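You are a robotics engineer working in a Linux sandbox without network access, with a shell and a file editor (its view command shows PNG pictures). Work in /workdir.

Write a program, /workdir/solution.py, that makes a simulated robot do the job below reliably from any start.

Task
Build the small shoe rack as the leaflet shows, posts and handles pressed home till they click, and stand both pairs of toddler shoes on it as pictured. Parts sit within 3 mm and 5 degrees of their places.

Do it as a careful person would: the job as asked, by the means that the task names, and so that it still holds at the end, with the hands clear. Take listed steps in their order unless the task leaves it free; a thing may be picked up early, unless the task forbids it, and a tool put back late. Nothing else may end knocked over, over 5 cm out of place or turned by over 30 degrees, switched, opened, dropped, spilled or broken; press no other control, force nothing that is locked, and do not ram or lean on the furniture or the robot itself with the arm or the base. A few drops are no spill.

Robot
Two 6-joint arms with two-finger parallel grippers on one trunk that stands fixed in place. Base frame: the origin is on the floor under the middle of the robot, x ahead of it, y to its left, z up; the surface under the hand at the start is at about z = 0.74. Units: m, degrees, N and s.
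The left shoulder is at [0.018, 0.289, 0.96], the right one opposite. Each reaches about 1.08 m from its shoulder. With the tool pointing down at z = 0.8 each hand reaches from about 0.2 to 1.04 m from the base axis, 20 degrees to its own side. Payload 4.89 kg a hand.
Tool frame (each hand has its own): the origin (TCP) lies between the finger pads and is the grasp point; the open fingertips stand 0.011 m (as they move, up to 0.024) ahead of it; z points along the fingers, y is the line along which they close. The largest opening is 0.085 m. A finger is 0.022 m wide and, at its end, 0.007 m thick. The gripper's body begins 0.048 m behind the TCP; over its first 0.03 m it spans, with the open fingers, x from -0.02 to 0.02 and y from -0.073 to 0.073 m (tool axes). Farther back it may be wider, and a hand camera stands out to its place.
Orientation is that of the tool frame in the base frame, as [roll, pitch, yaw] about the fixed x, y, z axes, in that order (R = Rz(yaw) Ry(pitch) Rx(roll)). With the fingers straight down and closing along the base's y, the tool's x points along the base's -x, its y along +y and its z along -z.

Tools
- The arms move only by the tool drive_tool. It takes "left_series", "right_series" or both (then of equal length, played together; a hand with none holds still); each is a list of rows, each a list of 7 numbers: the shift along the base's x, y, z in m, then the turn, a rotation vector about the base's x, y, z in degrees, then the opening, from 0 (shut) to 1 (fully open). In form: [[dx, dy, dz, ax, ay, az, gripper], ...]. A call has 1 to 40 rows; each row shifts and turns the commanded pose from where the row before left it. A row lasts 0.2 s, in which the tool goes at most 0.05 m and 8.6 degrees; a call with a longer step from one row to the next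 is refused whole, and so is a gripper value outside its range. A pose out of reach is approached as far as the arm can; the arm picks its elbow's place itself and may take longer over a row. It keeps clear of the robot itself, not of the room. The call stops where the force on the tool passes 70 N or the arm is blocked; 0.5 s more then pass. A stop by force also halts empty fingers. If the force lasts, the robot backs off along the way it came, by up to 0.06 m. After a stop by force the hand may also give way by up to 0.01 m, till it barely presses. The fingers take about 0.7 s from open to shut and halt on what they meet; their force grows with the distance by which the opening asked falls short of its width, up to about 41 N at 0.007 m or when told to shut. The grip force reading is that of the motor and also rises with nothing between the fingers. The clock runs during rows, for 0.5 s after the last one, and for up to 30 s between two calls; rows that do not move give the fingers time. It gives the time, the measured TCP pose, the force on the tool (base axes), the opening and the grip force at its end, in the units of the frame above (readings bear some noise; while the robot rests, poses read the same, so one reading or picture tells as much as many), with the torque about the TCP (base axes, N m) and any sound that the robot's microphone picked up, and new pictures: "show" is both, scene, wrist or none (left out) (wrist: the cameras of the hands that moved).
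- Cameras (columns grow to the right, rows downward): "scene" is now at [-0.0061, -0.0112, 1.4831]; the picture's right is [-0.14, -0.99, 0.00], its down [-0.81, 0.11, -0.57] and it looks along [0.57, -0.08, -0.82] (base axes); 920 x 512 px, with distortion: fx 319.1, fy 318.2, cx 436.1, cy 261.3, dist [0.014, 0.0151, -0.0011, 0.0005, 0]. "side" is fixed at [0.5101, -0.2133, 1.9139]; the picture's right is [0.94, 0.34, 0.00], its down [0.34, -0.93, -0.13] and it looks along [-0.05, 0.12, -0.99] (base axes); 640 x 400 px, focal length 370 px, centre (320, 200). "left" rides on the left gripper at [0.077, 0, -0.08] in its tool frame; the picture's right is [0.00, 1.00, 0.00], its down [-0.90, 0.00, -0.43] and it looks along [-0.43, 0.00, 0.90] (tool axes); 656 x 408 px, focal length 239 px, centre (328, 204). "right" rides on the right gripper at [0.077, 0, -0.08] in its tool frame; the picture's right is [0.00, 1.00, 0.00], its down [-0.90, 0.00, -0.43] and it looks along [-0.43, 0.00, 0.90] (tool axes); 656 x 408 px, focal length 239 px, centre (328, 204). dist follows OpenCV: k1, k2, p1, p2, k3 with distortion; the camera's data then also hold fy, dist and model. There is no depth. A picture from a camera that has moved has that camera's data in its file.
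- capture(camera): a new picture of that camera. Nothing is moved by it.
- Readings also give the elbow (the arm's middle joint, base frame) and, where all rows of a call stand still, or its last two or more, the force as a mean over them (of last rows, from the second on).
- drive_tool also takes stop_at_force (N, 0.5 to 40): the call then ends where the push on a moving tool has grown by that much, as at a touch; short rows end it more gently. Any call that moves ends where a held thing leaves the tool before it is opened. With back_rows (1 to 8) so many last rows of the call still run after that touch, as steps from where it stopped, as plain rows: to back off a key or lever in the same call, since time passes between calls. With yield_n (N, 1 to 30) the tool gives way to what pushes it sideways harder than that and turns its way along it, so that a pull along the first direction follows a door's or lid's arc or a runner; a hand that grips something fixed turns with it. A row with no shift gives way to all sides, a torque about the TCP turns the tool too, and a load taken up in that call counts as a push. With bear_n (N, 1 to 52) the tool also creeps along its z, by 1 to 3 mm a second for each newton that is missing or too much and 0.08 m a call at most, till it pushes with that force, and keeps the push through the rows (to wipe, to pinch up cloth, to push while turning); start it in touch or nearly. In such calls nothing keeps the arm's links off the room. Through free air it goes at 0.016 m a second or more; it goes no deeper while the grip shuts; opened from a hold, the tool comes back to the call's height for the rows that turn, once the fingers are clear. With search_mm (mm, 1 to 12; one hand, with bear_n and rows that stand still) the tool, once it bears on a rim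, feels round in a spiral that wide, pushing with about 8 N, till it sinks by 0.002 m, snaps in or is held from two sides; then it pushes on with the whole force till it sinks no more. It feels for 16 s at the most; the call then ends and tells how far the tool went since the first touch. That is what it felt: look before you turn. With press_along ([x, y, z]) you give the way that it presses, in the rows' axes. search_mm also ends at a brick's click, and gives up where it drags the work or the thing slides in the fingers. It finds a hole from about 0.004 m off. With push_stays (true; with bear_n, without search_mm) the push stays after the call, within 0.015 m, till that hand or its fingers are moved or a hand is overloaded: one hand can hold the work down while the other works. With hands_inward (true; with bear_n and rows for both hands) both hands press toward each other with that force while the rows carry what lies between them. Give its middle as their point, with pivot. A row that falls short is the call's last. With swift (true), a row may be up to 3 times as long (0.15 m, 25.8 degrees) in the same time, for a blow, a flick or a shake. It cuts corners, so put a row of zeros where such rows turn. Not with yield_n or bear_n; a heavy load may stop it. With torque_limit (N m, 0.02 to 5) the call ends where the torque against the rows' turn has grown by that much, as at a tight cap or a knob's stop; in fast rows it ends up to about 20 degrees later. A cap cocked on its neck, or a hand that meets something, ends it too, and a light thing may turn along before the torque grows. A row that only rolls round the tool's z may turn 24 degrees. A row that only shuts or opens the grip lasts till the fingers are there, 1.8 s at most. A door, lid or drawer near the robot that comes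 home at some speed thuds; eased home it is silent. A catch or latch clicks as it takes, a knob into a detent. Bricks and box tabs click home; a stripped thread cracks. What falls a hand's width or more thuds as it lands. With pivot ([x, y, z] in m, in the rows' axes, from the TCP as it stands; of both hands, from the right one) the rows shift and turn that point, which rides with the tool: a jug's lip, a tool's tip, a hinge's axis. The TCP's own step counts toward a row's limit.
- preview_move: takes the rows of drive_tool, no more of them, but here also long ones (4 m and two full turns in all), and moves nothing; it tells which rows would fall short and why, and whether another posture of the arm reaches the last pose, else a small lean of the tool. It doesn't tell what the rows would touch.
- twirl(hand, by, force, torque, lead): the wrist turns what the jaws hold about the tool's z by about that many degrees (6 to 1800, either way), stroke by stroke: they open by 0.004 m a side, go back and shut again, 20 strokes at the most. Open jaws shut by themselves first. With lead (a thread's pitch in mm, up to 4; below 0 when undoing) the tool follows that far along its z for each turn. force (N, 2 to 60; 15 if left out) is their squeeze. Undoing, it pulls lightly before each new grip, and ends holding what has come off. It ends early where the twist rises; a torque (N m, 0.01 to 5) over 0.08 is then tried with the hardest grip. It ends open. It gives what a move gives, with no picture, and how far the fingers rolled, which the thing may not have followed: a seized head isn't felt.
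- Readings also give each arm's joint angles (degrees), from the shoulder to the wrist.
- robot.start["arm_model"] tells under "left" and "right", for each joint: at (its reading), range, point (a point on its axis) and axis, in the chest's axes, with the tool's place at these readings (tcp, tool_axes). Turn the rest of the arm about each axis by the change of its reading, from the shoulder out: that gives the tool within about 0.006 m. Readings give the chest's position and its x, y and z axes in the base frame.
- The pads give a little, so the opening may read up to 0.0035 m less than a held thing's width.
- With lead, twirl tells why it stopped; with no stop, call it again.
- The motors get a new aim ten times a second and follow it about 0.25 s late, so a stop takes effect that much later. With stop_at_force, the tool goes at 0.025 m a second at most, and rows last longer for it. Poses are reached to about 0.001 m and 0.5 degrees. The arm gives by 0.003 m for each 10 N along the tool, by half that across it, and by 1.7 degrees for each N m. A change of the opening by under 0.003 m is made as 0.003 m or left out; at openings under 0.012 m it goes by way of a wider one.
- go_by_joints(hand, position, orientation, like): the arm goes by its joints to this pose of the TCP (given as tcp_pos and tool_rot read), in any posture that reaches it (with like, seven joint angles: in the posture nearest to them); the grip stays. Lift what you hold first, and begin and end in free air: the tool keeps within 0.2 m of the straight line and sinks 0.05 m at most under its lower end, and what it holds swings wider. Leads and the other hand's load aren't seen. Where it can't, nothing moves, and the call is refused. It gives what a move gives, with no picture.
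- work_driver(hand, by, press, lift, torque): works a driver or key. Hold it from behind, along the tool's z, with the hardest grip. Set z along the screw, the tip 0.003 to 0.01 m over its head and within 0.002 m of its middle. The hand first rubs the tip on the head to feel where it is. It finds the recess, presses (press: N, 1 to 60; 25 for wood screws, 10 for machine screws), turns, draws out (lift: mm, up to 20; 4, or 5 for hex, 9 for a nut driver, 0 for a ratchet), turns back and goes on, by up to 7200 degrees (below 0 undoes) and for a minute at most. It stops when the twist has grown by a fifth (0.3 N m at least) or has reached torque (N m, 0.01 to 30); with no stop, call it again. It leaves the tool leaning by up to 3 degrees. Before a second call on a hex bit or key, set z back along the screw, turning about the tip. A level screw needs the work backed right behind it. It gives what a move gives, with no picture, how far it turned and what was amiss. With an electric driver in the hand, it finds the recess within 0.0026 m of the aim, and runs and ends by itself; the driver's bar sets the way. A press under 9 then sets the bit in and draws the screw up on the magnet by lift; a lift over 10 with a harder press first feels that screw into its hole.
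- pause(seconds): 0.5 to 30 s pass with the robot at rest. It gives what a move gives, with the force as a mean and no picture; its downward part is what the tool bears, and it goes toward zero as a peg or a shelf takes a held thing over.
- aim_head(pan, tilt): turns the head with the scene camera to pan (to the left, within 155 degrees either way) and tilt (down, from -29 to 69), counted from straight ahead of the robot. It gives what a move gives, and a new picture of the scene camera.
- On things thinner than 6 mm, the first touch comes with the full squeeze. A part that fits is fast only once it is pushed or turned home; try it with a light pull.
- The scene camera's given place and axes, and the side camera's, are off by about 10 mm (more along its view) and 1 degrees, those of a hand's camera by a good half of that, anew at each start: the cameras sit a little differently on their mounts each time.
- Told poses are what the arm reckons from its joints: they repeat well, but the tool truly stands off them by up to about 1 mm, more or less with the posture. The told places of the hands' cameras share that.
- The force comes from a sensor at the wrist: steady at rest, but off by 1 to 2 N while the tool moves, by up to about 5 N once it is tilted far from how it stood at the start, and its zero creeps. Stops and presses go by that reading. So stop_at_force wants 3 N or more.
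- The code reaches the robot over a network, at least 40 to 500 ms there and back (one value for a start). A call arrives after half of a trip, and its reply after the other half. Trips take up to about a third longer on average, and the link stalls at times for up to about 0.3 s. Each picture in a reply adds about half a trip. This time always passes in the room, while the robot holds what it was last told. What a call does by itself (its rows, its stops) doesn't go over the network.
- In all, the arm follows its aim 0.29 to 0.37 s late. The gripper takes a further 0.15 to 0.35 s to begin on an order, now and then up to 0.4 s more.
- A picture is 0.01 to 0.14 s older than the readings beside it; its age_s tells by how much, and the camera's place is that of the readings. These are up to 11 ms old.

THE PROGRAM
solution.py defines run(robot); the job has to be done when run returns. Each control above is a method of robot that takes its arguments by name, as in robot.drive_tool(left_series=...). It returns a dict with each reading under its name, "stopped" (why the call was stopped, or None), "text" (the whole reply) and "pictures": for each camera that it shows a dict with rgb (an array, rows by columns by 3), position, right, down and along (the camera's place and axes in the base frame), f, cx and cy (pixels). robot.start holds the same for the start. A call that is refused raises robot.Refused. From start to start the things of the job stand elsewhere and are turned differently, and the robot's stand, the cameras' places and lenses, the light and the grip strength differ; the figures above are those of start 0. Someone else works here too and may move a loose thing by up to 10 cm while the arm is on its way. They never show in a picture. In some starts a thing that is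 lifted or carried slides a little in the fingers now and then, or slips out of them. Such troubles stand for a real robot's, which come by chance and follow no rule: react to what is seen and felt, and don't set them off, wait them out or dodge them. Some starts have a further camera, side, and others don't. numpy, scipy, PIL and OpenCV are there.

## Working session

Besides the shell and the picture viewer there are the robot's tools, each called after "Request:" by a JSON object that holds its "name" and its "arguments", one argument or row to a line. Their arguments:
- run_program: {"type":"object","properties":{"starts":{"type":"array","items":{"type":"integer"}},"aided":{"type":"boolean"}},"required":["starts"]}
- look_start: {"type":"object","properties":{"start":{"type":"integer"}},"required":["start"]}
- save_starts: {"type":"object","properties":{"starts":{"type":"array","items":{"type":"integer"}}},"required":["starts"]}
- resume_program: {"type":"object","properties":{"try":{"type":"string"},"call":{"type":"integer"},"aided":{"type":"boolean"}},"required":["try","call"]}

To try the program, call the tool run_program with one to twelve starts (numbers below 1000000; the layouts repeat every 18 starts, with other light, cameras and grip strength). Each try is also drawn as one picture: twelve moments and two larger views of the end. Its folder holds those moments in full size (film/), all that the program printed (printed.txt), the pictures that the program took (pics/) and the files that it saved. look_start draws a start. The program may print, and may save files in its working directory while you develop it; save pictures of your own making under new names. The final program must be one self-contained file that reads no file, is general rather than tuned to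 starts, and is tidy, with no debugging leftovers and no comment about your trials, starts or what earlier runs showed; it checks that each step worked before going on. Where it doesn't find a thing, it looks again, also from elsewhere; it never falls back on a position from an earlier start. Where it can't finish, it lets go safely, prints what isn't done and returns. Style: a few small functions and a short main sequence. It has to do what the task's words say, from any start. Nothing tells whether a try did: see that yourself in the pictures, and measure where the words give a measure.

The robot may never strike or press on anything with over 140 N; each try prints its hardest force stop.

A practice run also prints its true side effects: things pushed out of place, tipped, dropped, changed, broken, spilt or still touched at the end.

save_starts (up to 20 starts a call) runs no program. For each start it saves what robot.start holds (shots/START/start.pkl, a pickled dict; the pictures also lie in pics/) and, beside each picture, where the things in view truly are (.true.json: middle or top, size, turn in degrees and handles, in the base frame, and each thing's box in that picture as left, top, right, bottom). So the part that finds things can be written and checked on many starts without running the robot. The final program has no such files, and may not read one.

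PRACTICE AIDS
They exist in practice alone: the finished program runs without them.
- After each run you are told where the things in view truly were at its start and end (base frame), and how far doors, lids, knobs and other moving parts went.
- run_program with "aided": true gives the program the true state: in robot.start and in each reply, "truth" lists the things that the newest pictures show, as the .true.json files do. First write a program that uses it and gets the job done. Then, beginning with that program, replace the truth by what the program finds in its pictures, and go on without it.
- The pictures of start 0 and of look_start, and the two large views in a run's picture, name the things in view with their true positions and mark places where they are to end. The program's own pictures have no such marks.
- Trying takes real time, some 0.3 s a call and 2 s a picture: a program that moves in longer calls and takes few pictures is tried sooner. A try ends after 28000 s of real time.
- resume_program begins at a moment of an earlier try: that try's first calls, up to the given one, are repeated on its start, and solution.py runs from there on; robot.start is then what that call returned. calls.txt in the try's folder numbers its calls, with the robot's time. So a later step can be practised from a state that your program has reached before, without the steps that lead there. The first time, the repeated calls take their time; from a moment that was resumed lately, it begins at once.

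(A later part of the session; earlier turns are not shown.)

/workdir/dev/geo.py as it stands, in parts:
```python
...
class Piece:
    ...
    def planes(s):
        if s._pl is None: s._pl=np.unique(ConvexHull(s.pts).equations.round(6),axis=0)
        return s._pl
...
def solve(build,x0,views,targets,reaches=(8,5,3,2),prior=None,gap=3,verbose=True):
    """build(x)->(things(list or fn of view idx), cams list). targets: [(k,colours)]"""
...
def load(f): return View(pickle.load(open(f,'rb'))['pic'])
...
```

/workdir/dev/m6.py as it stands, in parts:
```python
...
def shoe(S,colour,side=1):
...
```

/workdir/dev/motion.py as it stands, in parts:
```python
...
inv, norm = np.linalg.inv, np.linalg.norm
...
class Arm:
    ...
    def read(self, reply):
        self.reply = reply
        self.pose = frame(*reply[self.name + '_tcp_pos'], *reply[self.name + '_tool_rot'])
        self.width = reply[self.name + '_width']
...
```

```bash
cd /workdir && cat dev/m1.py | head -80; echo ------; cat dev/m3.py | head -80; echo ------; cat dev/m6.py | head -80; echo -----; python3 -c "
import numpy as np
np.set_printoptions(linewidth=200,suppress=True,precision=1)
print(np.load('dev/shoe.npy'))"; cat dev/e6.py
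```

```text
import sys; sys.path.insert(0,'dev')
from geo import *
def tier(L=165,W=60,r=13.5,h=34,bw=12.8,b0=9.3,b1=26.8,rz=18.5,rr=5.5,bl=46.4):
    m=[tube('blue',(sx*L,sy*W,0),(sx*L,sy*W,h),r) for sx in(-1,1) for sy in (-1,1)]
    m+=[box('blue',(sx*L-bw,sx*L+bw),(-bl,bl),(b0,b1)) for sx in(-1,1)]
    m+=[tube('white',(-L+9,y*W/2,rz),(L-9,y*W/2,rz),rr) for y in range(-2,3)]
    return m
if __name__=='__main__':
  D='runs/004_start3/'
  TI=tier()
  for h,n in (('r',10),('l',7)):
    V=[load(D+f'cal_{h}{i}.pkl') for i in range(n)]
    def build(x): return [(TI,mm(638+x[6],-65+x[7],750+x[8],0,0,-90+x[9]))],[v.told@mm(*x[:6]) for v in V]
    x=solve(build,np.zeros(10),V,[(0,['blue'])],reaches=(14,10,8,5,3,2))
    np.save(D+f'fix_{h}.npy',x)
    save(f'v/cal_{h}.png',[draw(v,build(x)[0],1.5) for v in V[:8:2]])
------
import sys; sys.path.insert(0,'dev')
from geo import *
D='runs/004_start3/'
def rail(r=13,hs=20,w=13,l=74,b0=14,b1=27,top=40,wi=8,sl=6.2,pr=3.2,pt=45.5,ch=2):
    m=[tube('blue',(0,sy*60,0),(0,sy*60,hs),r) for sy in (-1,1)]
    m+=[box('blue',(-w,w),(-l,l),(b0,b1))]
    m+=[Piece('blue',[(x,y,z) for y in(-l,l) for x,z in((wi,b1),(w,b1),(w,top),(wi+ch,top),(wi,top-ch))])]
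    for c in(-75,-45,-15,15,45,75):
        a,b=max(c-15+sl,-l),min(c+15-sl,l)
        m+=[Piece('blue',[(x,y,z) for x in(-w,wi) for y,z in((a,b1),(b,b1),(b,top-ch),(b-ch*(c<70),top),(a+ch*(c>-70),top),(a,top-ch))])]
    m+=[tube('blue',(0,sy*45,top),(0,sy*45,pt),pr) for sy in(-1,1)]
    return m
def handle(w=13,l=74,t=6,y=60,h=42,r=5.5,c=14):
    m=[box('blue',(-w,w),(-l,l),(0,t))]
    path=[(0,-y,t)]+[(0,-y+c-c*np.cos(a),h-c+c*np.sin(a)) for a in np.linspace(0,np.pi/2,4)]
    path+=[(0,-b,z) for _,b,z in path[::-1]]
    return m+[tube('white',a,b,r) for a,b in zip(path,path[1:])]
if __name__=='__main__':
    fl=mm(*np.load(D+'fix_l.npy')[:6]); fr=mm(*np.load(D+'fix_r.npy')[:6])
    V=[load(D+f'{n}.pkl') for n in 'rail0 rail1 rail2 rail3 rail4 railb0'.split()]
    def build(x):
        m=rail(*x[7:16],x[16],45.5)
        return [(m,mm(453+x[0],50+x[1],750+x[6],0,0,-90+x[2])),(m,mm(437+x[3],118+x[4],750+x[6],0,0,-113+x[5]))],[v.told@fl for v in V]
    x0=np.r_[np.zeros(6),2.8,13,20,13,74,14,27,40,8,6.2,3.2]
    x=solve(build,x0,V,[(0,['blue']),(1,['blue'])],reaches=(6,4,3,2),gap=2,prior=lambda x:(x-x0)*.1)
    th=build(x)[0]
    save('v/a.png',[draw(V[0],th,4,wire=True)[50:850,550:1850],draw(V[4],th,4,wire=True)[0:1150,800:1900],draw(V[5],th,4,wire=True)[200:900,750:1850],draw(V[3],th,4,wire=True)[0:1000,800:1900]],cols=2)
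    V=[load(D+f'han{n}.pkl') for n in range(5)]
    def build(x):
        m=handle(*x[9:16])
        return [(m,mm(453+x[0],-185+x[1],750+x[8],0,0,-90+x[2])),(m,mm(420+x[3],-290+x[4],763+x[5],0,0,90+x[6])@mm(0,0,0,0,100+x[7],0))],[v.told@fr for v in V]
    x0=np.r_[np.zeros(9),13,74,6,60,42,5.5,14]
    save('v/b.png',[draw(v,build(x0)[0],1.5) for v in V[:4]],cols=2)
------
import sys; sys.path.insert(0,'dev')
from geo import *
from m1 import tier
D='runs/005_start10/'
# x, sole bottom, sole top, sole left, right, mid left, right, top dx, top z, top left, right
S0=np.array([
[-67.5,0,11,4,-3,4,-3,5,49,4,-3],
[-62,0,11,14,-13,14,-13,4,49,12,-11],
[-50,0,11,18,-17,18,-17,0,44,16,-15],
[-24,0,10,20,-17,19,-17,0,40,17,-15],
[-4,0,9,22,-17,20,-16,0,42,12,-12],
[12,0,9,26,-23,22,-20,0,39,10,-10],
[28,0,9,28,-28,23,-23,0,32,8,-8],
[44,1,10,24,-27.5,20,-23,0,28,8,-9],
[58,3,12,16,-22,13,-18,-1,26,4,-8],
[67.5,5,13,2,-8,2,-7,-7,22,1,-6]],float)
def shoe(S,colour,side=1):
    sole,up,top=[],[],[]
    for x,z0,z1,l,r,ml,mr,dx,z,tl,tr in S:
        i=1.0; xi=x*(1-i/67)
        sole.append([(x,y*side,h) for y in(l,r) for h in(z0,z1)])
        up.append([(xi,(l-i)*side,z1),(xi,(r+i)*side,z1),(xi+dx*.3,ml*side,z1+(z-z1)*.55),(xi+dx*.3,mr*side,z1+(z-z1)*.55),(xi+dx,tl*side,z),(xi+dx,tr*side,z)])
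        top.append([(xi+dx,y*side,z+h) for y in(tl,tr) for h in(0,5)])
    m=[Piece('white',a+b) for a,b in zip(sole,sole[1:])]+[Piece(colour,a+b) for a,b in zip(up,up[1:])]
    m+=[Piece('white',a+b) for a,b in zip(top[:3],top[1:4])]
    m+=[Piece('any',[(x,y*s,z) for x,y,z in((-22,17,66),(-24,19,38),(8,18,28),(30,9,32),(28,8,35),(0,10,53)) for s in(-1,1)])]
    return m
if __name__=='__main__':
    V=[load(D+f'cal_l{i}.pkl') for i in range(3)]; TI=tier()
    def build(x): return [(TI,mm(638+x[6],-15+x[7],750+x[8],0,0,-90+x[9]))],[v.told@mm(*x[:6]) for v in V]
    x=solve(build,np.zeros(10),V,[(0,['blue','white'])],reaches=(14,10,8,5,3,2),prior=lambda x:x[8:9]*np.ones(400))
    fl=mm(*x[:6]); np.save(D+'fix_l.npy',x)
    V=[load(D+f'shoe{k}_{i}.pkl') for k in(0,1) for i in range(10)]
    for v in V: v.fix=fl
    P=[('pink',1,638,260,4),('teal',-1,463,261,7),('teal',1,641,393,-5),('pink',-1,413,421,-37)]
    def build(x):
        S=x[:S0.size].reshape(S0.shape); d=x[S0.size:].reshape(4,3)
        return [(shoe(S,c,s),mm(a+e[0],b+e[1],750,0,0,y+e[2])) for (c,s,a,b,y),e in zip(P,d)],[v.told@fl for v in V]
    x0=np.r_[S0.ravel(),np.zeros(12)]
    w=np.r_[np.tile([3,1,.5,.5,.5,.5,.5,.5,.5,.5,.5],len(S0)),np.full(12,3)]
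    x=solve(build,x0,V,[(k,['white',P[k][0]]) for k in range(4)],reaches=(6,4,3,3),gap=4,prior=lambda x:np.tile((x-x0)*w*.1,16),verbose=False)
    print(x[:S0.size].reshape(S0.shape).round(1)); print(x[S0.size:].reshape(4,3)); np.save('dev/shoe.npy',x[:S0.size].reshape(S0.shape))
    th=build(x)[0]
    save('v/a.png',[draw(V[i],th,2.5)[0:620,400:1400] for i in (1,4,5,8,10,16)],cols=2)
-----
[[-67.1   4.8  16.8   4.4  -4.2   5.5  -6.2   4.8  52.2   4.6  -3.9]
 [-61.6   3.7  16.1  13.8 -13.   13.7 -12.7   2.   48.8  12.5 -11.5]
 [-50.4   2.   14.9  19.  -18.4  18.1 -16.9   2.2  40.7  17.3 -16.2]
 [-23.8   3.3  16.5  20.8 -17.4  19.  -18.2  -0.7  39.6  17.4 -16.8]
 [ -5.4   3.9  15.2  23.2 -17.3  20.4 -15.7   3.9  50.1  12.8 -10.8]
 [ 12.6   2.8  13.1  27.1 -22.5  22.7 -18.7   2.3  45.5  10.4  -9. ]
 [ 29.2   2.6  14.5  28.9 -27.6  22.8 -21.6   1.5  36.    9.5 -10.7]
 [ 43.7   3.8  14.5  25.6 -27.2  19.9 -21.8   5.6  32.1   9.3  -8. ]
 [ 56.6   5.8  17.1  18.  -22.   12.8 -15.8   5.   29.7   3.   -4.7]
 [ 66.7   7.2  19.    5.9  -8.1   2.   -8.9  -8.   24.6   1.   -6. ]]
def run(robot):
    L,R=Arm(robot,'left'),Arm(robot,'right')
    def named(tr,n): return [t for t in tr if t['name']==n]
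    def pr(a,tag):
        r=a.reply;h=a.name; extra=[l for l in r['text'].split('\n') if not l.startswith(('left','right','chest','head','time_s','stop'))]
        print(tag,r[h+'_tcp_pos'],r[h+'_ft_force'][2],r[h+'_width'],r[h+'_finger_force'],r['time_s'],extra)
    def near(tr,n,p):
        c=named(tr,n); return min(c,key=lambda t:norm(np.array(t['centre'])[:2]-p[:2])) if c else None
    N=np.array(named(robot.start['truth'],'bottom tier')[0]['centre']); N[2]=0.75
    park=lambda a: a.move(down(0.45,N[1]+a.side*0.38,1.15),still=0)
    park(R)
    for a in (L,R):
        s=a.side
        a.move(down(0.5,s*0.1,1.12)); a.shot(f'{a.name}_o')
        for i,(az,tilt,d) in enumerate([(-s*85,40,.32),(0,-12,.3),(s*85,40,.32),(0,42,.32)]):
            a.move(aim(N+[0,0,.02],d,az,tilt)); a.shot(f'{a.name}_c{i}')
        for i,(x,y) in enumerate([(-.17,.12),(-.12,.33)]):
            a.move(down(N[0]+x,N[1]+s*y,1.03)); tr=a.shot(f'{a.name}_s{i}')
            if i==0: keep=tr
        if a is L: park(a)
    tr=keep
    rails=sorted([t['centre'] for t in named(tr,'end rail')],key=lambda c:c[1])
    a=R
    for n,(p,s) in enumerate(zip(sorted([t['centre'] for t in named(tr,'rack post')]),[(60,165),(60,-165),(-60,165),(-60,-165)])):
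        a.opening=.085
        a.move(down(p[0]-.02,p[1],0.98)); tr=a.shot(f'post{n}_a'); t=near(tr,'rack post',np.array(p))
        if norm(np.subtract(t['centre'],p))>.002: print('MOVED',p,t['centre'])
        p=t['centre']; a.opening=.04
        a.move(down(p[0],p[1],0.91),down(p[0],p[1],0.868),pace=.5,still=1); a.grip(0); pr(a,'grip')
        ti=named(tr,'bottom tier')[0]; q=apply(frame(*ti['centre'],rz=ti['yaw']+90),np.r_[s,0]/1000)
        a.move(down(p[0],p[1],1.0),down(q[0]-.04,q[1]*.85+N[1]*.15,0.99)); pr(a,'carry'); tr=a.shot(f'post{n}_c')
        t=near(tr,'rack post',a.pose[:3,3]); print('  inhand',apply(inv(a.pose),t['centre'])*1000,t['tilt'])
        if a.width<.005:
            a.opening=.085; a.move(down(p[0],p[1],1.05)); tr=a.shot(f'post{n}_lost'); print('LOST',named(tr,'rack post')); continue
        ti=named(tr,'bottom tier')[0]; q=apply(frame(*ti['centre'],rz=ti['yaw']+90),np.r_[s,0]/1000)
        a.move(down(q[0],q[1],0.99),down(q[0],q[1],0.912))
        a.move(down(q[0],q[1],0.86),pace=.1,still=0,stop_at_force=5); pr(a,'touch')
        if a.pose[2,3]<.886: a.drive([[0,0,-.0035,0,0,0]]*4+[[0]*6]); pr(a,'press')
        else: a.shot(f'post{n}_miss')
        a.grip(.04); a.move(down(q[0],q[1],1.0)); a.shot(f'post{n}_d')
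    park(R); a=L
    for n,p in enumerate(rails):
        a.opening=.085
        a.move(down(p[0]-.02,p[1],0.96)); tr=a.shot(f'rail{n}_a'); t=near(tr,'end rail',np.array(p))
        if norm(np.subtract(t['centre'],p))>.002: print('MOVED',p,t['centre'])
        p=t['centre']; a.opening=.042; yaw=(t['yaw']+180)%180-90; flip=wrap(t['yaw']+90-yaw)
        a.move(down(p[0],p[1],0.93,yaw),down(p[0],p[1],0.83,yaw),still=0); a.move(down(p[0],p[1],0.786,yaw),pace=.1,still=0,stop_at_force=5); a.grip(0); pr(a,'grip')
        ti=named(tr,'bottom tier')[0]; q=apply(frame(*ti['centre'],rz=ti['yaw']+90),[0,.165*(2*n-1),0])
        a.move(down(p[0],p[1],.98,yaw),down(q[0],q[1]*.65+N[1]*.35,0.98)); pr(a,'carry'); tr=a.shot(f'rail{n}_c')
        t=near(tr,'end rail',a.pose[:3,3]); print('  inhand',apply(inv(a.pose),t['centre'])*1000,t['tilt'],t['yaw'])
        if a.width<.005:
            a.opening=.085; a.move(down(p[0],p[1],1.05)); tr=a.shot(f'rail{n}_lost'); print('LOST',named(tr,'end rail')); continue
        ti=named(tr,'bottom tier')[0]; q=apply(frame(*ti['centre'],rz=ti['yaw']+90),[0,.165*(2*n-1),0]); yaw=ti['yaw']+90
        a.move(down(q[0],q[1],0.98,yaw),down(q[0],q[1],0.932,yaw))
        a.move(down(q[0],q[1],0.89,yaw),pace=.1,still=0,stop_at_force=6); pr(a,'touch')
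        a.grip(.045); a.move(down(q[0],q[1],1.02)); a.shot(f'rail{n}_d')
```

View /workdir/start0/pics/000_scene.png

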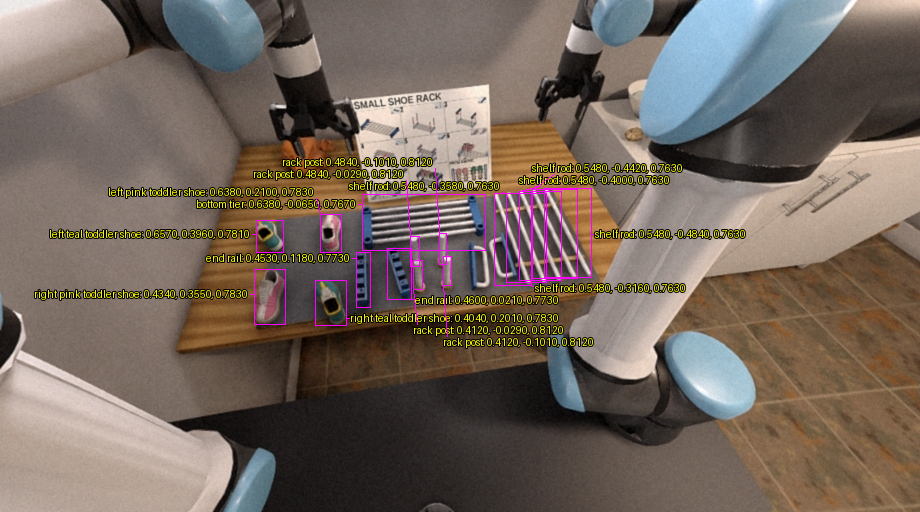

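```bash
cd /workdir && ls runs/009_start4 runs/009_start4/pics | head -100; ls shots | head -30; python3 - <<'E'
import pickle
d=pickle.load(open('runs/009_start4/left_s0.pkl','rb'))
print(d.keys()); 
for t in d['truth']: print(t)
print({k:v for k,v in d['pic'].items() if k!='rgb'})
print(d['state'])
E
python3 dev/mont.py v/a.png 2 1 runs/009_start4/left_o.pkl runs/009_start4/right_o.pkl runs/009_start4/left_s0.pkl runs/009_start4/right_s0.pkl runs/009_start4/left_s1.pkl runs/009_start4/right_s1.pkl; cat dev/mont.py
```

```text
runs/009_start4:
calls.txt
film
film.png
left_c0.pkl
left_c1.pkl
left_c2.pkl
left_c3.pkl
left_o.pkl
left_s0.pkl
left_s1.pkl
pics
post0_a.pkl
post0_c.pkl
post0_d.pkl
post1_a.pkl
post1_c.pkl
post1_d.pkl
post2_a.pkl
post2_c.pkl
post2_d.pkl
post3_a.pkl
post3_c.pkl
post3_d.pkl
printed.txt
rail0_a.pkl
rail0_c.pkl
rail0_d.pkl
rail1_a.pkl
rail1_c.pkl
rail1_d.pkl
right_c0.pkl
right_c1.pkl
right_c2.pkl
right_c3.pkl
right_o.pkl
right_s0.pkl
right_s1.pkl
solution.py

runs/009_start4/pics:
000_left.json
000_left.png
000_right.json
000_right.png
000_scene.json
000_scene.png
000_side.json
000_side.png
003_left.json
003_left.png
006_left.json
006_left.png
008_left.json
008_left.png
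011_left.json
011_left.png
014_left.json
014_left.png
016_left.json
016_left.png
019_left.json
019_left.png
022_right.json
022_right.png
025_right.json
025_right.png
027_right.json
027_right.png
030_right.json
030_right.png
033_right.json
033_right.png
035_right.json
035_right.png
038_right.json
038_right.png
040_right.json
040_right.png
046_right.json
046_right.png
053_right.json
053_right.png
056_right.json
056_right.png
061_right.json
061_right.png
069_right.json
069_right.png
071_right.json
071_right.png
076_right.json
076_right.png
084_right.json
084_right.png
086_right.json
086_right.png
091_right.json
091_right.png
098_right.json
0
1
10
11
12
13
14
15
16
17
2
3
4
5
6
7
8
9
dict_keys(['pic', 'truth', 'hand', 'state'])
{'name': 'bottom tier', 'centre': [0.588, 0.035, 0.767], 'size': [0.358, 0.148, 0.034], 'yaw': -90.0, 'tilt': 0, 'foot_top_z': [0.75, 0.784]}
{'name': 'end rail', 'centre': [0.365, 0.156, 0.773], 'size': [0.026, 0.148, 0.046], 'yaw': -76.0, 'tilt': 0, 'foot_top_z': [0.75, 0.795]}
{'name': 'end rail', 'centre': [0.418, 0.235, 0.773], 'size': [0.026, 0.148, 0.046], 'yaw': -99.0, 'tilt': 0, 'foot_top_z': [0.75, 0.795]}
{'name': 'shelf rod', 'centre': [0.498, -0.216, 0.763], 'size': [0.342, 0.011, 0.011], 'yaw': 0.0, 'tilt': 0, 'foot_top_z': [0.758, 0.769]}
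{'name': 'shelf rod', 'centre': [0.498, -0.258, 0.763], 'size': [0.342, 0.011, 0.011], 'yaw': 0.0, 'tilt': 0, 'foot_top_z': [0.758, 0.769]}
{'name': 'shelf rod', 'centre': [0.498, -0.3, 0.763], 'size': [0.342, 0.011, 0.011], 'yaw': 0.0, 'tilt': 0, 'foot_top_z': [0.758, 0.769]}
{'name': 'shelf rod', 'centre': [0.498, -0.342, 0.763], 'size': [0.342, 0.011, 0.011], 'yaw': 0.0, 'tilt': 0, 'foot_top_z': [0.758, 0.769]}
{'name': 'shelf rod', 'centre': [0.498, -0.384, 0.763], 'size': [0.342, 0.011, 0.011], 'yaw': 0.0, 'tilt': 0, 'foot_top_z': [0.758, 0.769]}
{'name': 'left pink toddler shoe', 'centre': [0.588, 0.31, 0.783], 'size': [0.135, 0.057, 0.066], 'yaw': 4.0, 'tilt': 0, 'foot_top_z': [0.75, 0.816]}
{'name': 'right pink toddler shoe', 'centre': [0.419, 0.463, 0.783], 'size': [0.135, 0.057, 0.066], 'yaw': 131.0, 'tilt': 0, 'foot_top_z': [0.75, 0.816]}
{'name': 'left teal toddler shoe', 'centre': [0.618, 0.442, 0.783], 'size': [0.135, 0.057, 0.066], 'yaw': -132.0, 'tilt': 0, 'foot_top_z': [0.75, 0.816]}
{'name': 'right teal toddler shoe', 'centre': [0.405, 0.317, 0.783], 'size': [0.135, 0.057, 0.066], 'yaw': 174.0, 'tilt': 0, 'foot_top_z': [0.75, 0.816]}
{'name': 'rack post', 'centre': [0.362, 0.071, 0.812], 'size': [0.016, 0.016, 0.125], 'yaw': -90.0, 'tilt': 0, 'foot_top_z': [0.75, 0.875]}
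{'name': 'rack post', 'centre': [0.434, 0.071, 0.812], 'size': [0.016, 0.016, 0.125], 'yaw': -90.0, 'tilt': 0, 'foot_top_z': [0.75, 0.875]}
{'name': 'rack post', 'centre': [0.362, -0.001, 0.812], 'size': [0.016, 0.016, 0.125], 'yaw': -90.0, 'tilt': 0, 'foot_top_z': [0.75, 0.875]}
{'name': 'rack post', 'centre': [0.434, -0.001, 0.812], 'size': [0.016, 0.016, 0.125], 'yaw': -90.0, 'tilt': 0, 'foot_top_z': [0.75, 0.875]}
{'position': array([0.3412, 0.1549, 1.1116]), 'right': array([-1.e-03,  1.e+00,  2.e-04]), 'down': array([9.037e-01, 8.000e-04, 4.282e-01]), 'along': array([ 4.282e-01,  5.000e-04, -9.037e-01]), 'f': 239.2, 'cx': 328.0, 'cy': 204.0, 'age_s': 0.036}
{'stopped': None, 'text': "time_s: 25.6\nleft_tcp_pos: [0.4179, 0.1554, 1.0304]\nleft_tool_rot: [-180.0, -0.1, 180.0]\nleft_ft_force: [0.2, -0.3, 0.2]\nleft_mean force: [-0.96, 0.32, 0.33]\nleft_moment: [0.04, 0.01, -0.02]\nleft_width: 0.0851\nleft_finger_force: 0.1\nleft_joint angles: [18.9, -7.0, 0.0, 113.2, 106.1, 89.9, 18.9]\nleft_elbow: [0.0091, 0.43, 1.3821]\nright_tcp_pos: [0.4496, -0.3451, 1.1499]\nright_tool_rot: [-180.0, 0.0, -180.0]\nright_ft_force: [0.1, 0.2, 0.2]\nright_mean force: [0.18, -0.12, 0.19]\nright_moment: [-0.02, 0.04, 0.04]\nright_width: 0.0851\nright_finger_force: 0.0\nright_joint angles: [-8.8, -16.1, 0.0, 102.6, 86.5, 90.0, -8.8]\nright_elbow: [-0.0549, -0.395, 1.368]\nleft joints allow a turn about the tool's z of: [190.0, -150.0]\nchest position: [0.0001, 0.0001, 0.9601]\nchest axes: [[1.0, 0.0, 0.0], [0.0, 1.0, 0.0], [0.0, 0.0, 1.0]]\nhead pan, tilt: [5.4, 55.0]", 'time_s': 25.6, 'left_tcp_pos': [0.4179, 0.1554, 1.0304], 'left_tool_rot': [-180.0, -0.1, 180.0], 'left_ft_force': [0.2, -0.3, 0.2], 'left_mean force': [-0.96, 0.32, 0.33], 'left_moment': [0.04, 0.01, -0.02], 'left_width':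 0.0851, 'left_finger_force': 0.1, 'left_joint angles': [18.9, -7.0, 0.0, 113.2, 106.1, 89.9, 18.9], 'left_elbow': [0.0091, 0.43, 1.3821], 'right_tcp_pos': [0.4496, -0.3451, 1.1499], 'right_tool_rot': [-180.0, 0.0, -180.0], 'right_ft_force': [0.1, 0.2, 0.2], 'right_mean force': [0.18, -0.12, 0.19], 'right_moment': [-0.02, 0.04, 0.04], 'right_width': 0.0851, 'right_finger_force': 0.0, 'right_joint angles': [-8.8, -16.1, 0.0, 102.6, 86.5, 90.0, -8.8], 'right_elbow': [-0.0549, -0.395, 1.368], "left joints allow a turn about the tool's z of": [190.0, -150.0], 'chest position': [0.0001, 0.0001, 0.9601], 'chest axes': [[1.0, 0.0, 0.0], [0.0, 1.0, 0.0], [0.0, 0.0, 1.0]], 'head pan, tilt': [5.4, 55.0], 'truth': [{'name': 'bottom tier', 'centre': [0.588, 0.035, 0.767], 'size': [0.358, 0.148, 0.034], 'yaw': -90.0, 'tilt': 0, 'foot_top_z': [0.75, 0.784]}, {'name': 'end rail', 'centre': [0.365, 0.156, 0.773], 'size': [0.026, 0.148, 0.046], 'yaw': -76.0, 'tilt': 0, 'foot_top_z': [0.75, 0.795]}, {'name': 'end rail', 'centre': [0.418, 0.235, 0.773], 'size': [0.026, 0.148, 0.046], 'yaw': -99.0, 'tilt': 0, 'foot_top_z': [0.75, 0.795]}, {'name': 'shelf rod', 'centre': [0.498, -0.216, 0.763], 'size': [0.342, 0.011, 0.011], 'yaw': 0.0, 'tilt': 0, 'foot_top_z': [0.758, 0.769]}, {'name': 'shelf rod', 'centre': [0.498, -0.258, 0.763], 'size': [0.342, 0.011, 0.011], 'yaw': 0.0, 'tilt': 0, 'foot_top_z': [0.758, 0.769]}, {'name': 'shelf rod', 'centre': [0.498, -0.3, 0.763], 'size': [0.342, 0.011, 0.011], 'yaw': 0.0, 'tilt': 0, 'foot_top_z': [0.758, 0.769]}, {'name': 'shelf rod', 'centre': [0.498, -0.342, 0.763], 'size': [0.342, 0.011, 0.011], 'yaw': 0.0, 'tilt': 0, 'foot_top_z': [0.758, 0.769]}, {'name': 'shelf rod', 'centre': [0.498, -0.384, 0.763], 'size': [0.342, 0.011, 0.011], 'yaw': 0.0, 'tilt':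 0, 'foot_top_z': [0.758, 0.769]}, {'name': 'left pink toddler shoe', 'centre': [0.588, 0.31, 0.783], 'size': [0.135, 0.057, 0.066], 'yaw': 4.0, 'tilt': 0, 'foot_top_z': [0.75, 0.816]}, {'name': 'right pink toddler shoe', 'centre': [0.419, 0.463, 0.783], 'size': [0.135, 0.057, 0.066], 'yaw': 131.0, 'tilt': 0, 'foot_top_z': [0.75, 0.816]}, {'name': 'left teal toddler shoe', 'centre': [0.618, 0.442, 0.783], 'size': [0.135, 0.057, 0.066], 'yaw': -132.0, 'tilt': 0, 'foot_top_z': [0.75, 0.816]}, {'name': 'right teal toddler shoe', 'centre': [0.405, 0.317, 0.783], 'size': [0.135, 0.057, 0.066], 'yaw': 174.0, 'tilt': 0, 'foot_top_z': [0.75, 0.816]}, {'name': 'rack post', 'centre': [0.362, 0.071, 0.812], 'size': [0.016, 0.016, 0.125], 'yaw': -90.0, 'tilt': 0, 'foot_top_z': [0.75, 0.875]}, {'name': 'rack post', 'centre': [0.434, 0.071, 0.812], 'size': [0.016, 0.016, 0.125], 'yaw': -90.0, 'tilt': 0, 'foot_top_z': [0.75, 0.875]}, {'name': 'rack post', 'centre': [0.362, -0.001, 0.812], 'size': [0.016, 0.016, 0.125], 'yaw': -90.0, 'tilt': 0, 'foot_top_z': [0.75, 0.875]}, {'name': 'rack post', 'centre': [0.434, -0.001, 0.812], 'size': [0.016, 0.016, 0.125], 'yaw': -90.0, 'tilt': 0, 'foot_top_z': [0.75, 0.875]}]}
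import sys,pickle,numpy as np
from PIL import Image
# usage: mont.py out cols scale files...
out,cols,sc=sys.argv[1],int(sys.argv[2]),float(sys.argv[3])
ims=[]
for f in sys.argv[4:]:
    if f.endswith('.pkl'): im=Image.fromarray(pickle.load(open(f,'rb'))['pic']['rgb']).rotate(180)
    else:
        im=Image.open(f).convert('RGB')
        if f.endswith('_left.png') or f.endswith('_right.png'): im=im.rotate(180)
    ims.append(im.resize((int(im.width*sc),int(im.height*sc)),Image.LANCZOS))
w=max(i.width for i in ims);h=max(i.height for i in ims)
W=Image.new('RGB',(w*cols,h*((len(ims)+cols-1)//cols)))
for i,im in enumerate(ims): W.paste(im,((i%cols)*w,(i//cols)*h))
W.save(out)
```

View /workdir/v/a.png

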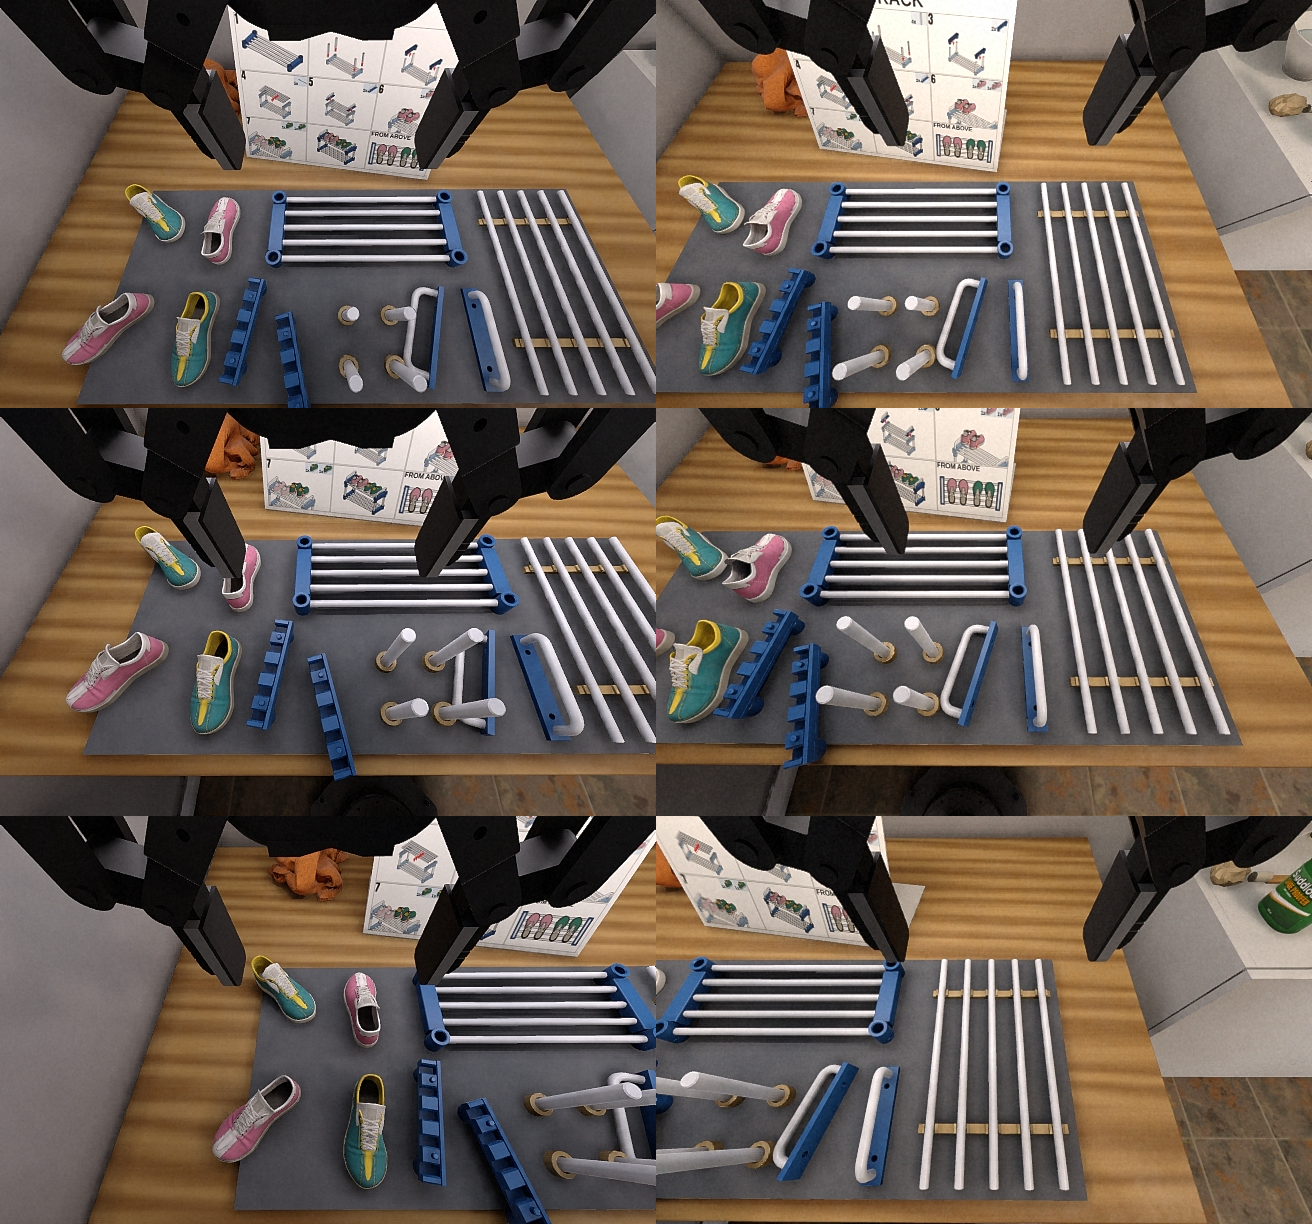

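```bash
mkdir -p /workdir/src && cd /workdir && cat > src/a_shapes.py <<'E'
"""Builds the small shoe rack as its leaflet shows and stands both pairs of shoes on it.

Poses are 4 x 4 matrices in the base frame (m, degrees); shapes are given in mm. A part's own
frame has x along its length, y along the line on which the fingers close, and z up.
"""
from itertools import product

import cv2
import numpy as np
from numpy.linalg import inv, norm
from scipy.spatial import ConvexHull
from scipy.spatial.transform import Rotation


# ---------------------------------------------------------------- frames

def frame(x=0, y=0, z=0, rx=0, ry=0, rz=0):
    T = np.eye(4)
    T[:3, :3] = Rotation.from_euler('xyz', [rx, ry, rz], degrees=True).as_matrix()
    T[:3, 3] = x, y, z
    return T


def twist(shift, turn):
    T = frame(*shift)
    T[:3, :3] = Rotation.from_rotvec(turn, degrees=True).as_matrix()
    return T


def turn_of(T):
    return Rotation.from_matrix(T[:3, :3]).as_rotvec(degrees=True)


def apply(T, points):
    return np.asarray(points) @ T[:3, :3].T + T[:3, 3]


def angle(a, b):
    return np.degrees(np.arctan2(norm(np.cross(a, b)), np.dot(a, b)))


def heading(T):
    return np.degrees(np.arctan2(T[1, 0], T[0, 0]))


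def wrap(degrees):
    return (degrees + 180) % 360 - 180


def up(T, height):
    return frame(z=height) @ T


UP = np.array([0, 0, 1.0])
DOWN = frame(ry=180)


# ---------------------------------------------------------------- shapes

class Piece:
    """A convex piece of one colour. A piece without a colour only hides what is behind it."""

    def __init__(self, colour, corners):
        self.colour, self.corners = colour, np.array(corners) / 1000
        hull = ConvexHull(self.corners)
        self.planes = np.unique(hull.equations.round(6), axis=0)
        self.edges, self.volume = self.corners[hull.simplices[:, :2]], hull.volume


def box(colour, xs, ys, zs):
    return Piece(colour, list(product(xs, ys, zs)))


def tube(colour, a, b, radius):
    _, u, v = np.linalg.svd([np.subtract(b, a)])[2]
    turns = np.linspace(0, 2 * np.pi, 24, endpoint=False)[:, None]
    rim = 1.005 * radius * (np.cos(turns) * u + np.sin(turns) * v)
    return Piece(colour, np.vstack([a + rim, b + rim]))


def tier_pieces():
    sockets = [tube('blue', (x, y, 0), (x, y, 34), 13.5) for x in (-60, 60) for y in (-165, 165)]
    beams = [box('blue', (-46.4, 46.4), (y - 12.8, y + 12.8), (9.3, 26.8)) for y in (-165, 165)]
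    rods = [tube('white', (x, -156, 18.5), (x, 156, 18.5), 5.5) for x in range(-60, 61, 30)]
    return sockets + beams + rods


def rail_pieces():
    """Two sockets under a beam; on it six teeth, two pegs and, toward +y, the wall."""
    sockets = [tube('blue', (x, 0, 0), (x, 0, 20), 13) for x in (-60, 60)]
    pegs = [tube('blue', (x, 0, 38), (x, 0, 45.5), 3) for x in (-45, 45)]
    teeth = [box('blue', np.clip((x - 8.3, x + 8.3), -73.5, 73.5), (-13, 7), (25, 37.5))
             for x in range(-75, 76, 30)]
    return sockets + pegs + teeth + [box('blue', (-73.5, 73.5), (-13, 13), (20.4, 25.3)),
                                     box('blue', (-73.5, 73.5), (6.7, 13), (25, 38.3))]


def handle_pieces():
    half = [(-61.7, 0, 8), (-61.7, 0, 27), (-59.7, 0, 34.5), (-54.2, 0, 40), (-46.7, 0, 42)]
    bow = half + [(-x, y, z) for x, y, z in half[::-1]]
    return [box('blue', (-73.5, 73.5), (-12.3, 12.3), (0, 8))] + [
        tube('white', a, b, 6) for a, b in zip(bow, bow[1:])]


# Cuts through a left shoe from heel to toe: x; the sole's bottom, top, left and right;
# the upper's left and right at half height; its top's x, z, left and right.
SHOE_CUTS = [(-67.1, 4.8, 16.8, 4.4, -4.2, 5.5, -6.2, -61.3, 52.2, 4.6, -3.9),
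             (-61.6, 3.7, 16.1, 13.8, -13.0, 13.7, -12.7, -58.7, 48.8, 12.5, -11.5),
             (-50.4, 2.0, 14.9, 19.0, -18.4, 18.1, -16.9, -47.4, 40.7, 17.3, -16.2),
             (-23.8, 3.3, 16.5, 20.8, -17.4, 19.0, -18.2, -24.1, 39.6, 17.4, -16.8),
             (-5.4, 3.9, 15.2, 23.2, -17.3, 20.4, -15.7, -1.4, 50.1, 12.8, -10.8),
             (12.6, 2.8, 13.1, 27.1, -22.5, 22.7, -18.7, 14.7, 45.5, 10.4, -9.0),
             (29.2, 2.6, 14.5, 28.9, -27.6, 22.8, -21.6, 30.3, 36.0, 9.5, -10.7),
             (43.7, 3.8, 14.5, 25.6, -27.2, 19.9, -21.8, 48.6, 32.1, 9.3, -8.0),
             (56.6, 5.8, 17.1, 18.0, -22.0, 12.8, -15.8, 60.8, 29.7, 3.0, -4.7),
             (66.7, 7.2, 19.0, 5.9, -8.1, 2.0, -8.9, 57.7, 24.6, 1.0, -6.0)]
SHOE_TONGUE = [(-22, 17, 66), (-24, 19, 38), (8, 18, 28), (30, 9, 32), (28, 8, 35), (0, 10, 53)]


def shoe_pieces(colour, side):
    sole, upper, collar = [], [], []
    for x, z0, z1, left, right, mid_left, mid_right, top_x, z, top_left, top_right in SHOE_CUTS:
        x1 = x * 0.985
        sole.append([(x, y * side, h) for y in (left, right) for h in (z0, z1)])
        collar.append([(top_x, y * side, h) for y in (top_left, top_right) for h in (z, z + 5)])
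        upper.append([(x1, y * side, z1) for y in (left - 1, right + 1)] + collar[-1][::2] + [
            (0.7 * x1 + 0.3 * top_x, y * side, 0.45 * z1 + 0.55 * z) for y in (mid_left, mid_right)])
    return [Piece(tint, a + b) for tint, cuts in (('white', sole), (colour, upper), (None, collar[:4]))
            for a, b in zip(cuts, cuts[1:])] + [
        Piece(None, [(x, y * s, z) for x, y, z in SHOE_TONGUE for s in (-1, 1)])]


def hand_pieces(opening):
    """The gripper in its tool frame: two fingers with their links, the body and the camera."""
    gap = 500 * opening
    tip = 24 - 13 * (opening / 0.085) ** 2.5
    pieces = [box(None, (-38, 38), (-40, 40), (-250, -70)), box(None, (60, 105), (-25, 25), (-140, -85)),
              box(None, (-20, 20), (-30, 30), (-70, -48))]
    for s in (-1, 1):
        pad = [(x, s * (gap + y), tip + z) for x in (-11, 11) for y, z in ((0, 0), (7, 0), (0, -38), (14, -38))]
        link = [(x, s * (gap + y), tip + z) for x in (-14, 14) for y, z in ((4, -38), (16, -38), (26, -56))]
        link += [(x, s * y, -90) for x in (-20, 20) for y in (5, 64 + gap / 4.5)]
        pieces += [Piece(None, pad), Piece(None, link)]
    return pieces


class Shape:
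    """Convex pieces, the points on their skin, and the poses in which they come to rest."""

    def __init__(self, pieces, rests=()):
        self.pieces, self.rests = pieces, rests
        skin = np.vstack([np.linspace(a, b, int(norm(a - b) / 0.004) + 2)
                          for piece in pieces for a, b in piece.edges])
        self.skin = skin[np.unique((skin / 0.004).round(), axis=0, return_index=True)[1]]
        self.middle = (skin.min(0) + skin.max(0)) / 2


class Thing:
    def __init__(self, shape, pose):
        self.shape, self.pose = shape, pose

    def skin(self):
        return apply(self.pose, self.shape.skin)

    def middle(self):
        return apply(self.pose, self.shape.middle)
E
cat > src/b_vision.py <<'E'


# ---------------------------------------------------------------- pictures

class Camera:
    """What is learnt about a hand's camera: how it sits on its mount, and its colour balance."""

    def __init__(self):
        self.pose, self.grey = np.eye(4), None


class View:
    """One picture of a hand's camera."""

    def __init__(self, picture, camera, hand):
        self.camera, self.hand = camera, hand
        self.told = frame(*picture['position'])
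        self.told[:3, :3] = Rotation.from_matrix(
            np.c_[picture['right'], picture['down'], picture['along']]).as_matrix()
        self.lens = np.array([[picture['f'], 0, picture['cx'] - 0.5],
                              [0, picture['f'], picture['cy'] - 0.5], [0, 0, 1]])
        self.rgb = picture['rgb'].astype(np.float32)
        self.size = self.rgb.shape[1::-1]
        if camera.grey is None:
            camera.grey = mat_colour(self.rgb)
        r, g, b = (self.rgb / camera.grey).transpose(2, 0, 1)
        self.tint = dict(blue=b - r, white=np.minimum(r, b), pink=(r + b) / 2 - g, teal=g - r)

    @property
    def pose(self):
        return self.told @ self.camera.pose

    def project(self, points):
        """The pixels and the depths of points."""
        q = apply(inv(self.pose), points)
        return (q @ self.lens.T)[:, :2] / np.maximum(q[:, 2:], 1e-3), q[:, 2]

    def cast(self, things, pixels):
        """The depth and the colour of what the models put at these pixels."""
        rays = np.c_[pixels, np.ones(len(pixels))] @ inv(self.lens).T @ self.pose[:3, :3].T
        depth, colour = np.full(len(rays), np.inf), np.full(len(rays), '', object)
        for thing in [self.hand, *things]:
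            eye, ways = apply(inv(thing.pose), self.pose[:3, 3]), rays @ thing.pose[:3, :3]
            for piece in thing.shape.pieces:
                spots = self.project(apply(thing.pose, piece.corners))[0]
                i = np.flatnonzero(((pixels >= spots.min(0)) & (pixels <= spots.max(0))).all(1))
                slope = ways[i] @ piece.planes[:, :3].T + 1e-12
                reach = -(piece.planes[:, :3] @ eye + piece.planes[:, 3]) / slope
                entry = np.where(slope < 0, reach, 0).max(1)
                hit = (entry > 0) & (entry < np.minimum(np.where(slope > 0, reach, np.inf).min(1), depth[i]))
                depth[i[hit]], colour[i[hit]] = entry[hit], piece.colour
        return depth, colour

    def outline(self, thing, others, step=4):
        """Visible points on the border of each colour of a thing, with their outward normals."""
        points, normals, colours = [np.zeros((0, 3))], [np.zeros((0, 2))], []
        for piece in thing.shape.pieces:
            corners = apply(thing.pose, piece.corners)
            spots, depth = self.project(corners)
            if piece.colour and depth.min() > 0.01:
                a = cv2.convexHull(spots.astype(np.float32), returnPoints=False)[:, 0]
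                b = np.roll(a, -1)
                sides = spots[b] - spots[a]
                way = np.r_[0, np.cumsum(norm(sides, axis=1))]
                e, f = np.divmod(np.interp(np.arange(step / 2, way[-1], step), way, range(len(way))), 1)
                e = e.astype(int)
                f = (f * depth[a[e]] / (f * depth[a[e]] + (1 - f) * depth[b[e]]))[:, None]
                points.append(corners[a[e]] * (1 - f) + corners[b[e]] * f)
                normals.append(sides[e, ::-1] * (1, -1) / np.diff(way)[e, None])
                colours += [piece.colour] * len(e)
        points, normals, colours = np.vstack(points), np.vstack(normals), np.array(colours, object)
        pixels, depth = self.project(points)
        probes = np.vstack([pixels + offset * normals for offset in (-1, 0.3, 3)])
        there, hue = (a.reshape(3, -1) for a in self.cast([thing, *others], probes))
        seen = (hue[0] == colours) & (hue[1:] != colours).all(0) & np.not_equal(hue[2], None)
        seen &= (there[1] > depth) & (there[2] > depth - 0.003)
        seen &= ((pixels > 4) & (pixels < np.subtract(self.size, 5))).all(1)
        return points[seen], normals[seen], colours[seen]

    def edges(self, thing, others, reach):
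        """Outline points, how far (px) the picture's edge lies outside each (nan where there
        is none within reach), and how that changes per metre that the point moves."""
        points, normals, colours = self.outline(thing, others)
        pixels, depth = self.project(points)
        offsets = np.arange(-reach - 2, reach + 2.1, 0.5)
        profile = np.zeros((len(points), len(offsets)))
        for colour, aside in product(set(colours), (-1, 0, 1)):
            i = colours == colour
            line = (pixels + aside * normals[:, ::-1] * (-1, 1))[i, None] + offsets[:, None] * normals[i, None]
            profile[i] += cv2.remap(self.tint[colour], line.astype(np.float32), None, cv2.INTER_LINEAR,
                                    borderMode=cv2.BORDER_REPLICATE) / 3
        fall, offsets = profile[:, :-4] - profile[:, 4:], offsets[3:-3]
        a, b, c = fall[:, :-2], fall[:, 1:-1], fall[:, 2:]
        peaks = np.where((b >= a) & (b >= c) & (b > 0.09), b * np.exp(-0.5 * (offsets / reach) ** 2), 0)
        best = np.arange(len(points)), peaks.argmax(1)
        miss = offsets[best[1]] + (0.25 * (a - c) / np.minimum(a - 2 * b + c, -1e-6))[best]
        miss[peaks[best] == 0] = np.nan
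        slant = ((pixels - self.lens[:2, 2]) * normals).sum(1)
        return points, miss, np.c_[normals * self.lens[0, 0], -slant] / depth[:, None] @ self.pose[:3, :3].T


def mat_colour(rgb):
    """The commonest dull colour in a picture of the whole work."""
    pixels = rgb[:rgb.shape[0] // 2].reshape(-1, 3)
    pixels = pixels[np.ptp(pixels, axis=1) < 0.3 * pixels.max(1)]
    return np.median(pixels, axis=0)


def leverage(about, points, pulls):
    """Pixels gained per mm and per degree of a small move in the frame `about`."""
    points, pulls = apply(inv(about), points), pulls @ about[:3, :3]
    return np.c_[pulls / 1000, np.radians(np.cross(points, pulls))]


def adjust(rows, misses, play, drift, reach):
    """A robust least squares step, with each unknown held near its first value within its play."""
    found = ~np.isnan(misses)
    rows, misses, step = rows[found], misses[found], np.zeros(len(play))
    hold = 1 / np.square(play)
    for scale in (reach / 2, reach / 4, reach / 5, reach / 5):
        weighted = rows.T / (1 + ((misses - rows @ step) / scale) ** 2) / 4
        step = np.linalg.solve(weighted @ rows + np.diag(hold), weighted @ misses - hold * drift)
    return step
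E
cat > dev/t0.py <<'E'
import sys,pickle,time,glob,os
exec(open('src/a_shapes.py').read()+open('src/b_vision.py').read())
np.set_printoptions(precision=2,suppress=True,linewidth=200)
for s in (0,4,5,6,7,9,11,12,13,14,15,17):
    out=[]
    for n in 'left_o left_s0 left_s1 right_o right_s0 right_c1'.split():
        d=pickle.load(open(f'runs/009_start{s}/{n}.pkl','rb'))
        t=[t for t in d['truth'] if t['name']=='bottom tier'][0]['centre']
        v=View(d['pic'],Camera(),None)
        P=np.array([(t[0]+x,t[1]+y,.75) for x in np.linspace(-.26,-.09,12) for y in np.linspace(-.2,.4,30)])
        uv=v.project(P)[0].round().astype(int); uv=uv[((uv>=0)&(uv<v.size)).all(1)]
        out.append(f'{v.camera.grey.astype(int)}{np.median(v.rgb[uv[:,1],uv[:,0]],0).astype(int)}')
    print(s,*out)
E
python3 dev/t0.py
```

```text
0 [89 86 88][83 85 88] [84 81 82][84 85 87] [92 89 91][83 84 86] [97 90 85][90 87 85] [91 85 81][86 81 80] [78 73 71][75 72 71]
4 [72 70 75][69 71 77] [76 73 78][79 80 87] [81 79 83][70 70 75] [91 88 89][82 83 87] [81 78 79][81 83 86] [86 83 85][80 79 83]
5 [89 80 80][80 79 82] [88 80 79][85 82 85] [93 86 88][82 78 81] [77 76 78][76 77 81] [75 73 75][72 74 79] [67 66 69][61 63 68]
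6 [97 87 80][89 82 77] [86 77 73][85 77 73] [97 88 83][87 80 76] [81 78 77][82 81 82] [86 82 81][82 82 83] [82 79 79][73 74 77]
7 [83 78 79][71 69 75] [71 67 68][68 69 71] [78 73 73][61 62 67] [84 80 81][76 74 79] [92 86 87][92 89 92] [78 75 77][78 76 80]
9 [73 65 63][67 64 64] [79 71 70][77 72 72] [75 69 68][65 63 64] [70 70 71][68 70 74] [72 71 72][67 69 73] [61 61 62][52 55 58]
11 [80 77 80][73 77 85] [74 72 76][71 73 82] [74 74 81][65 67 75] [72 71 72][67 72 81] [74 75 79][71 76 85] [67 69 77][62 67 75]
12 [76 71 76][73 73 80] [74 70 74][74 75 81] [83 79 84][73 73 78] [62 61 68][58 60 69] [61 60 66][60 64 73] [57 57 64][54 56 64]
13 [89 79 81][78 71 75] [84 75 78][83 79 82] [86 76 79][78 74 78] [ 81  90 104][69 81 98] [77 84 93][ 71  83 101] [73 83 99][64 75 92]
14 [67 64 62][60 62 63] [63 60 59][60 62 60] [78 75 72][67 69 68] [73 75 76][68 73 74] [80 81 82][77 81 85] [78 80 82][76 79 81]
15 [85 78 74][72 75 77] [89 84 81][78 81 84] [92 87 88][80 81 82] [61 59 60][60 61 65] [65 63 65][62 64 66] [55 54 57][47 50 55]
17 [66 63 66][65 63 66] [64 61 63][63 62 66] [71 68 71][66 65 68] [63 60 63][56 55 60] [62 59 62][63 62 66] [52 50 53][49 51 54]
```

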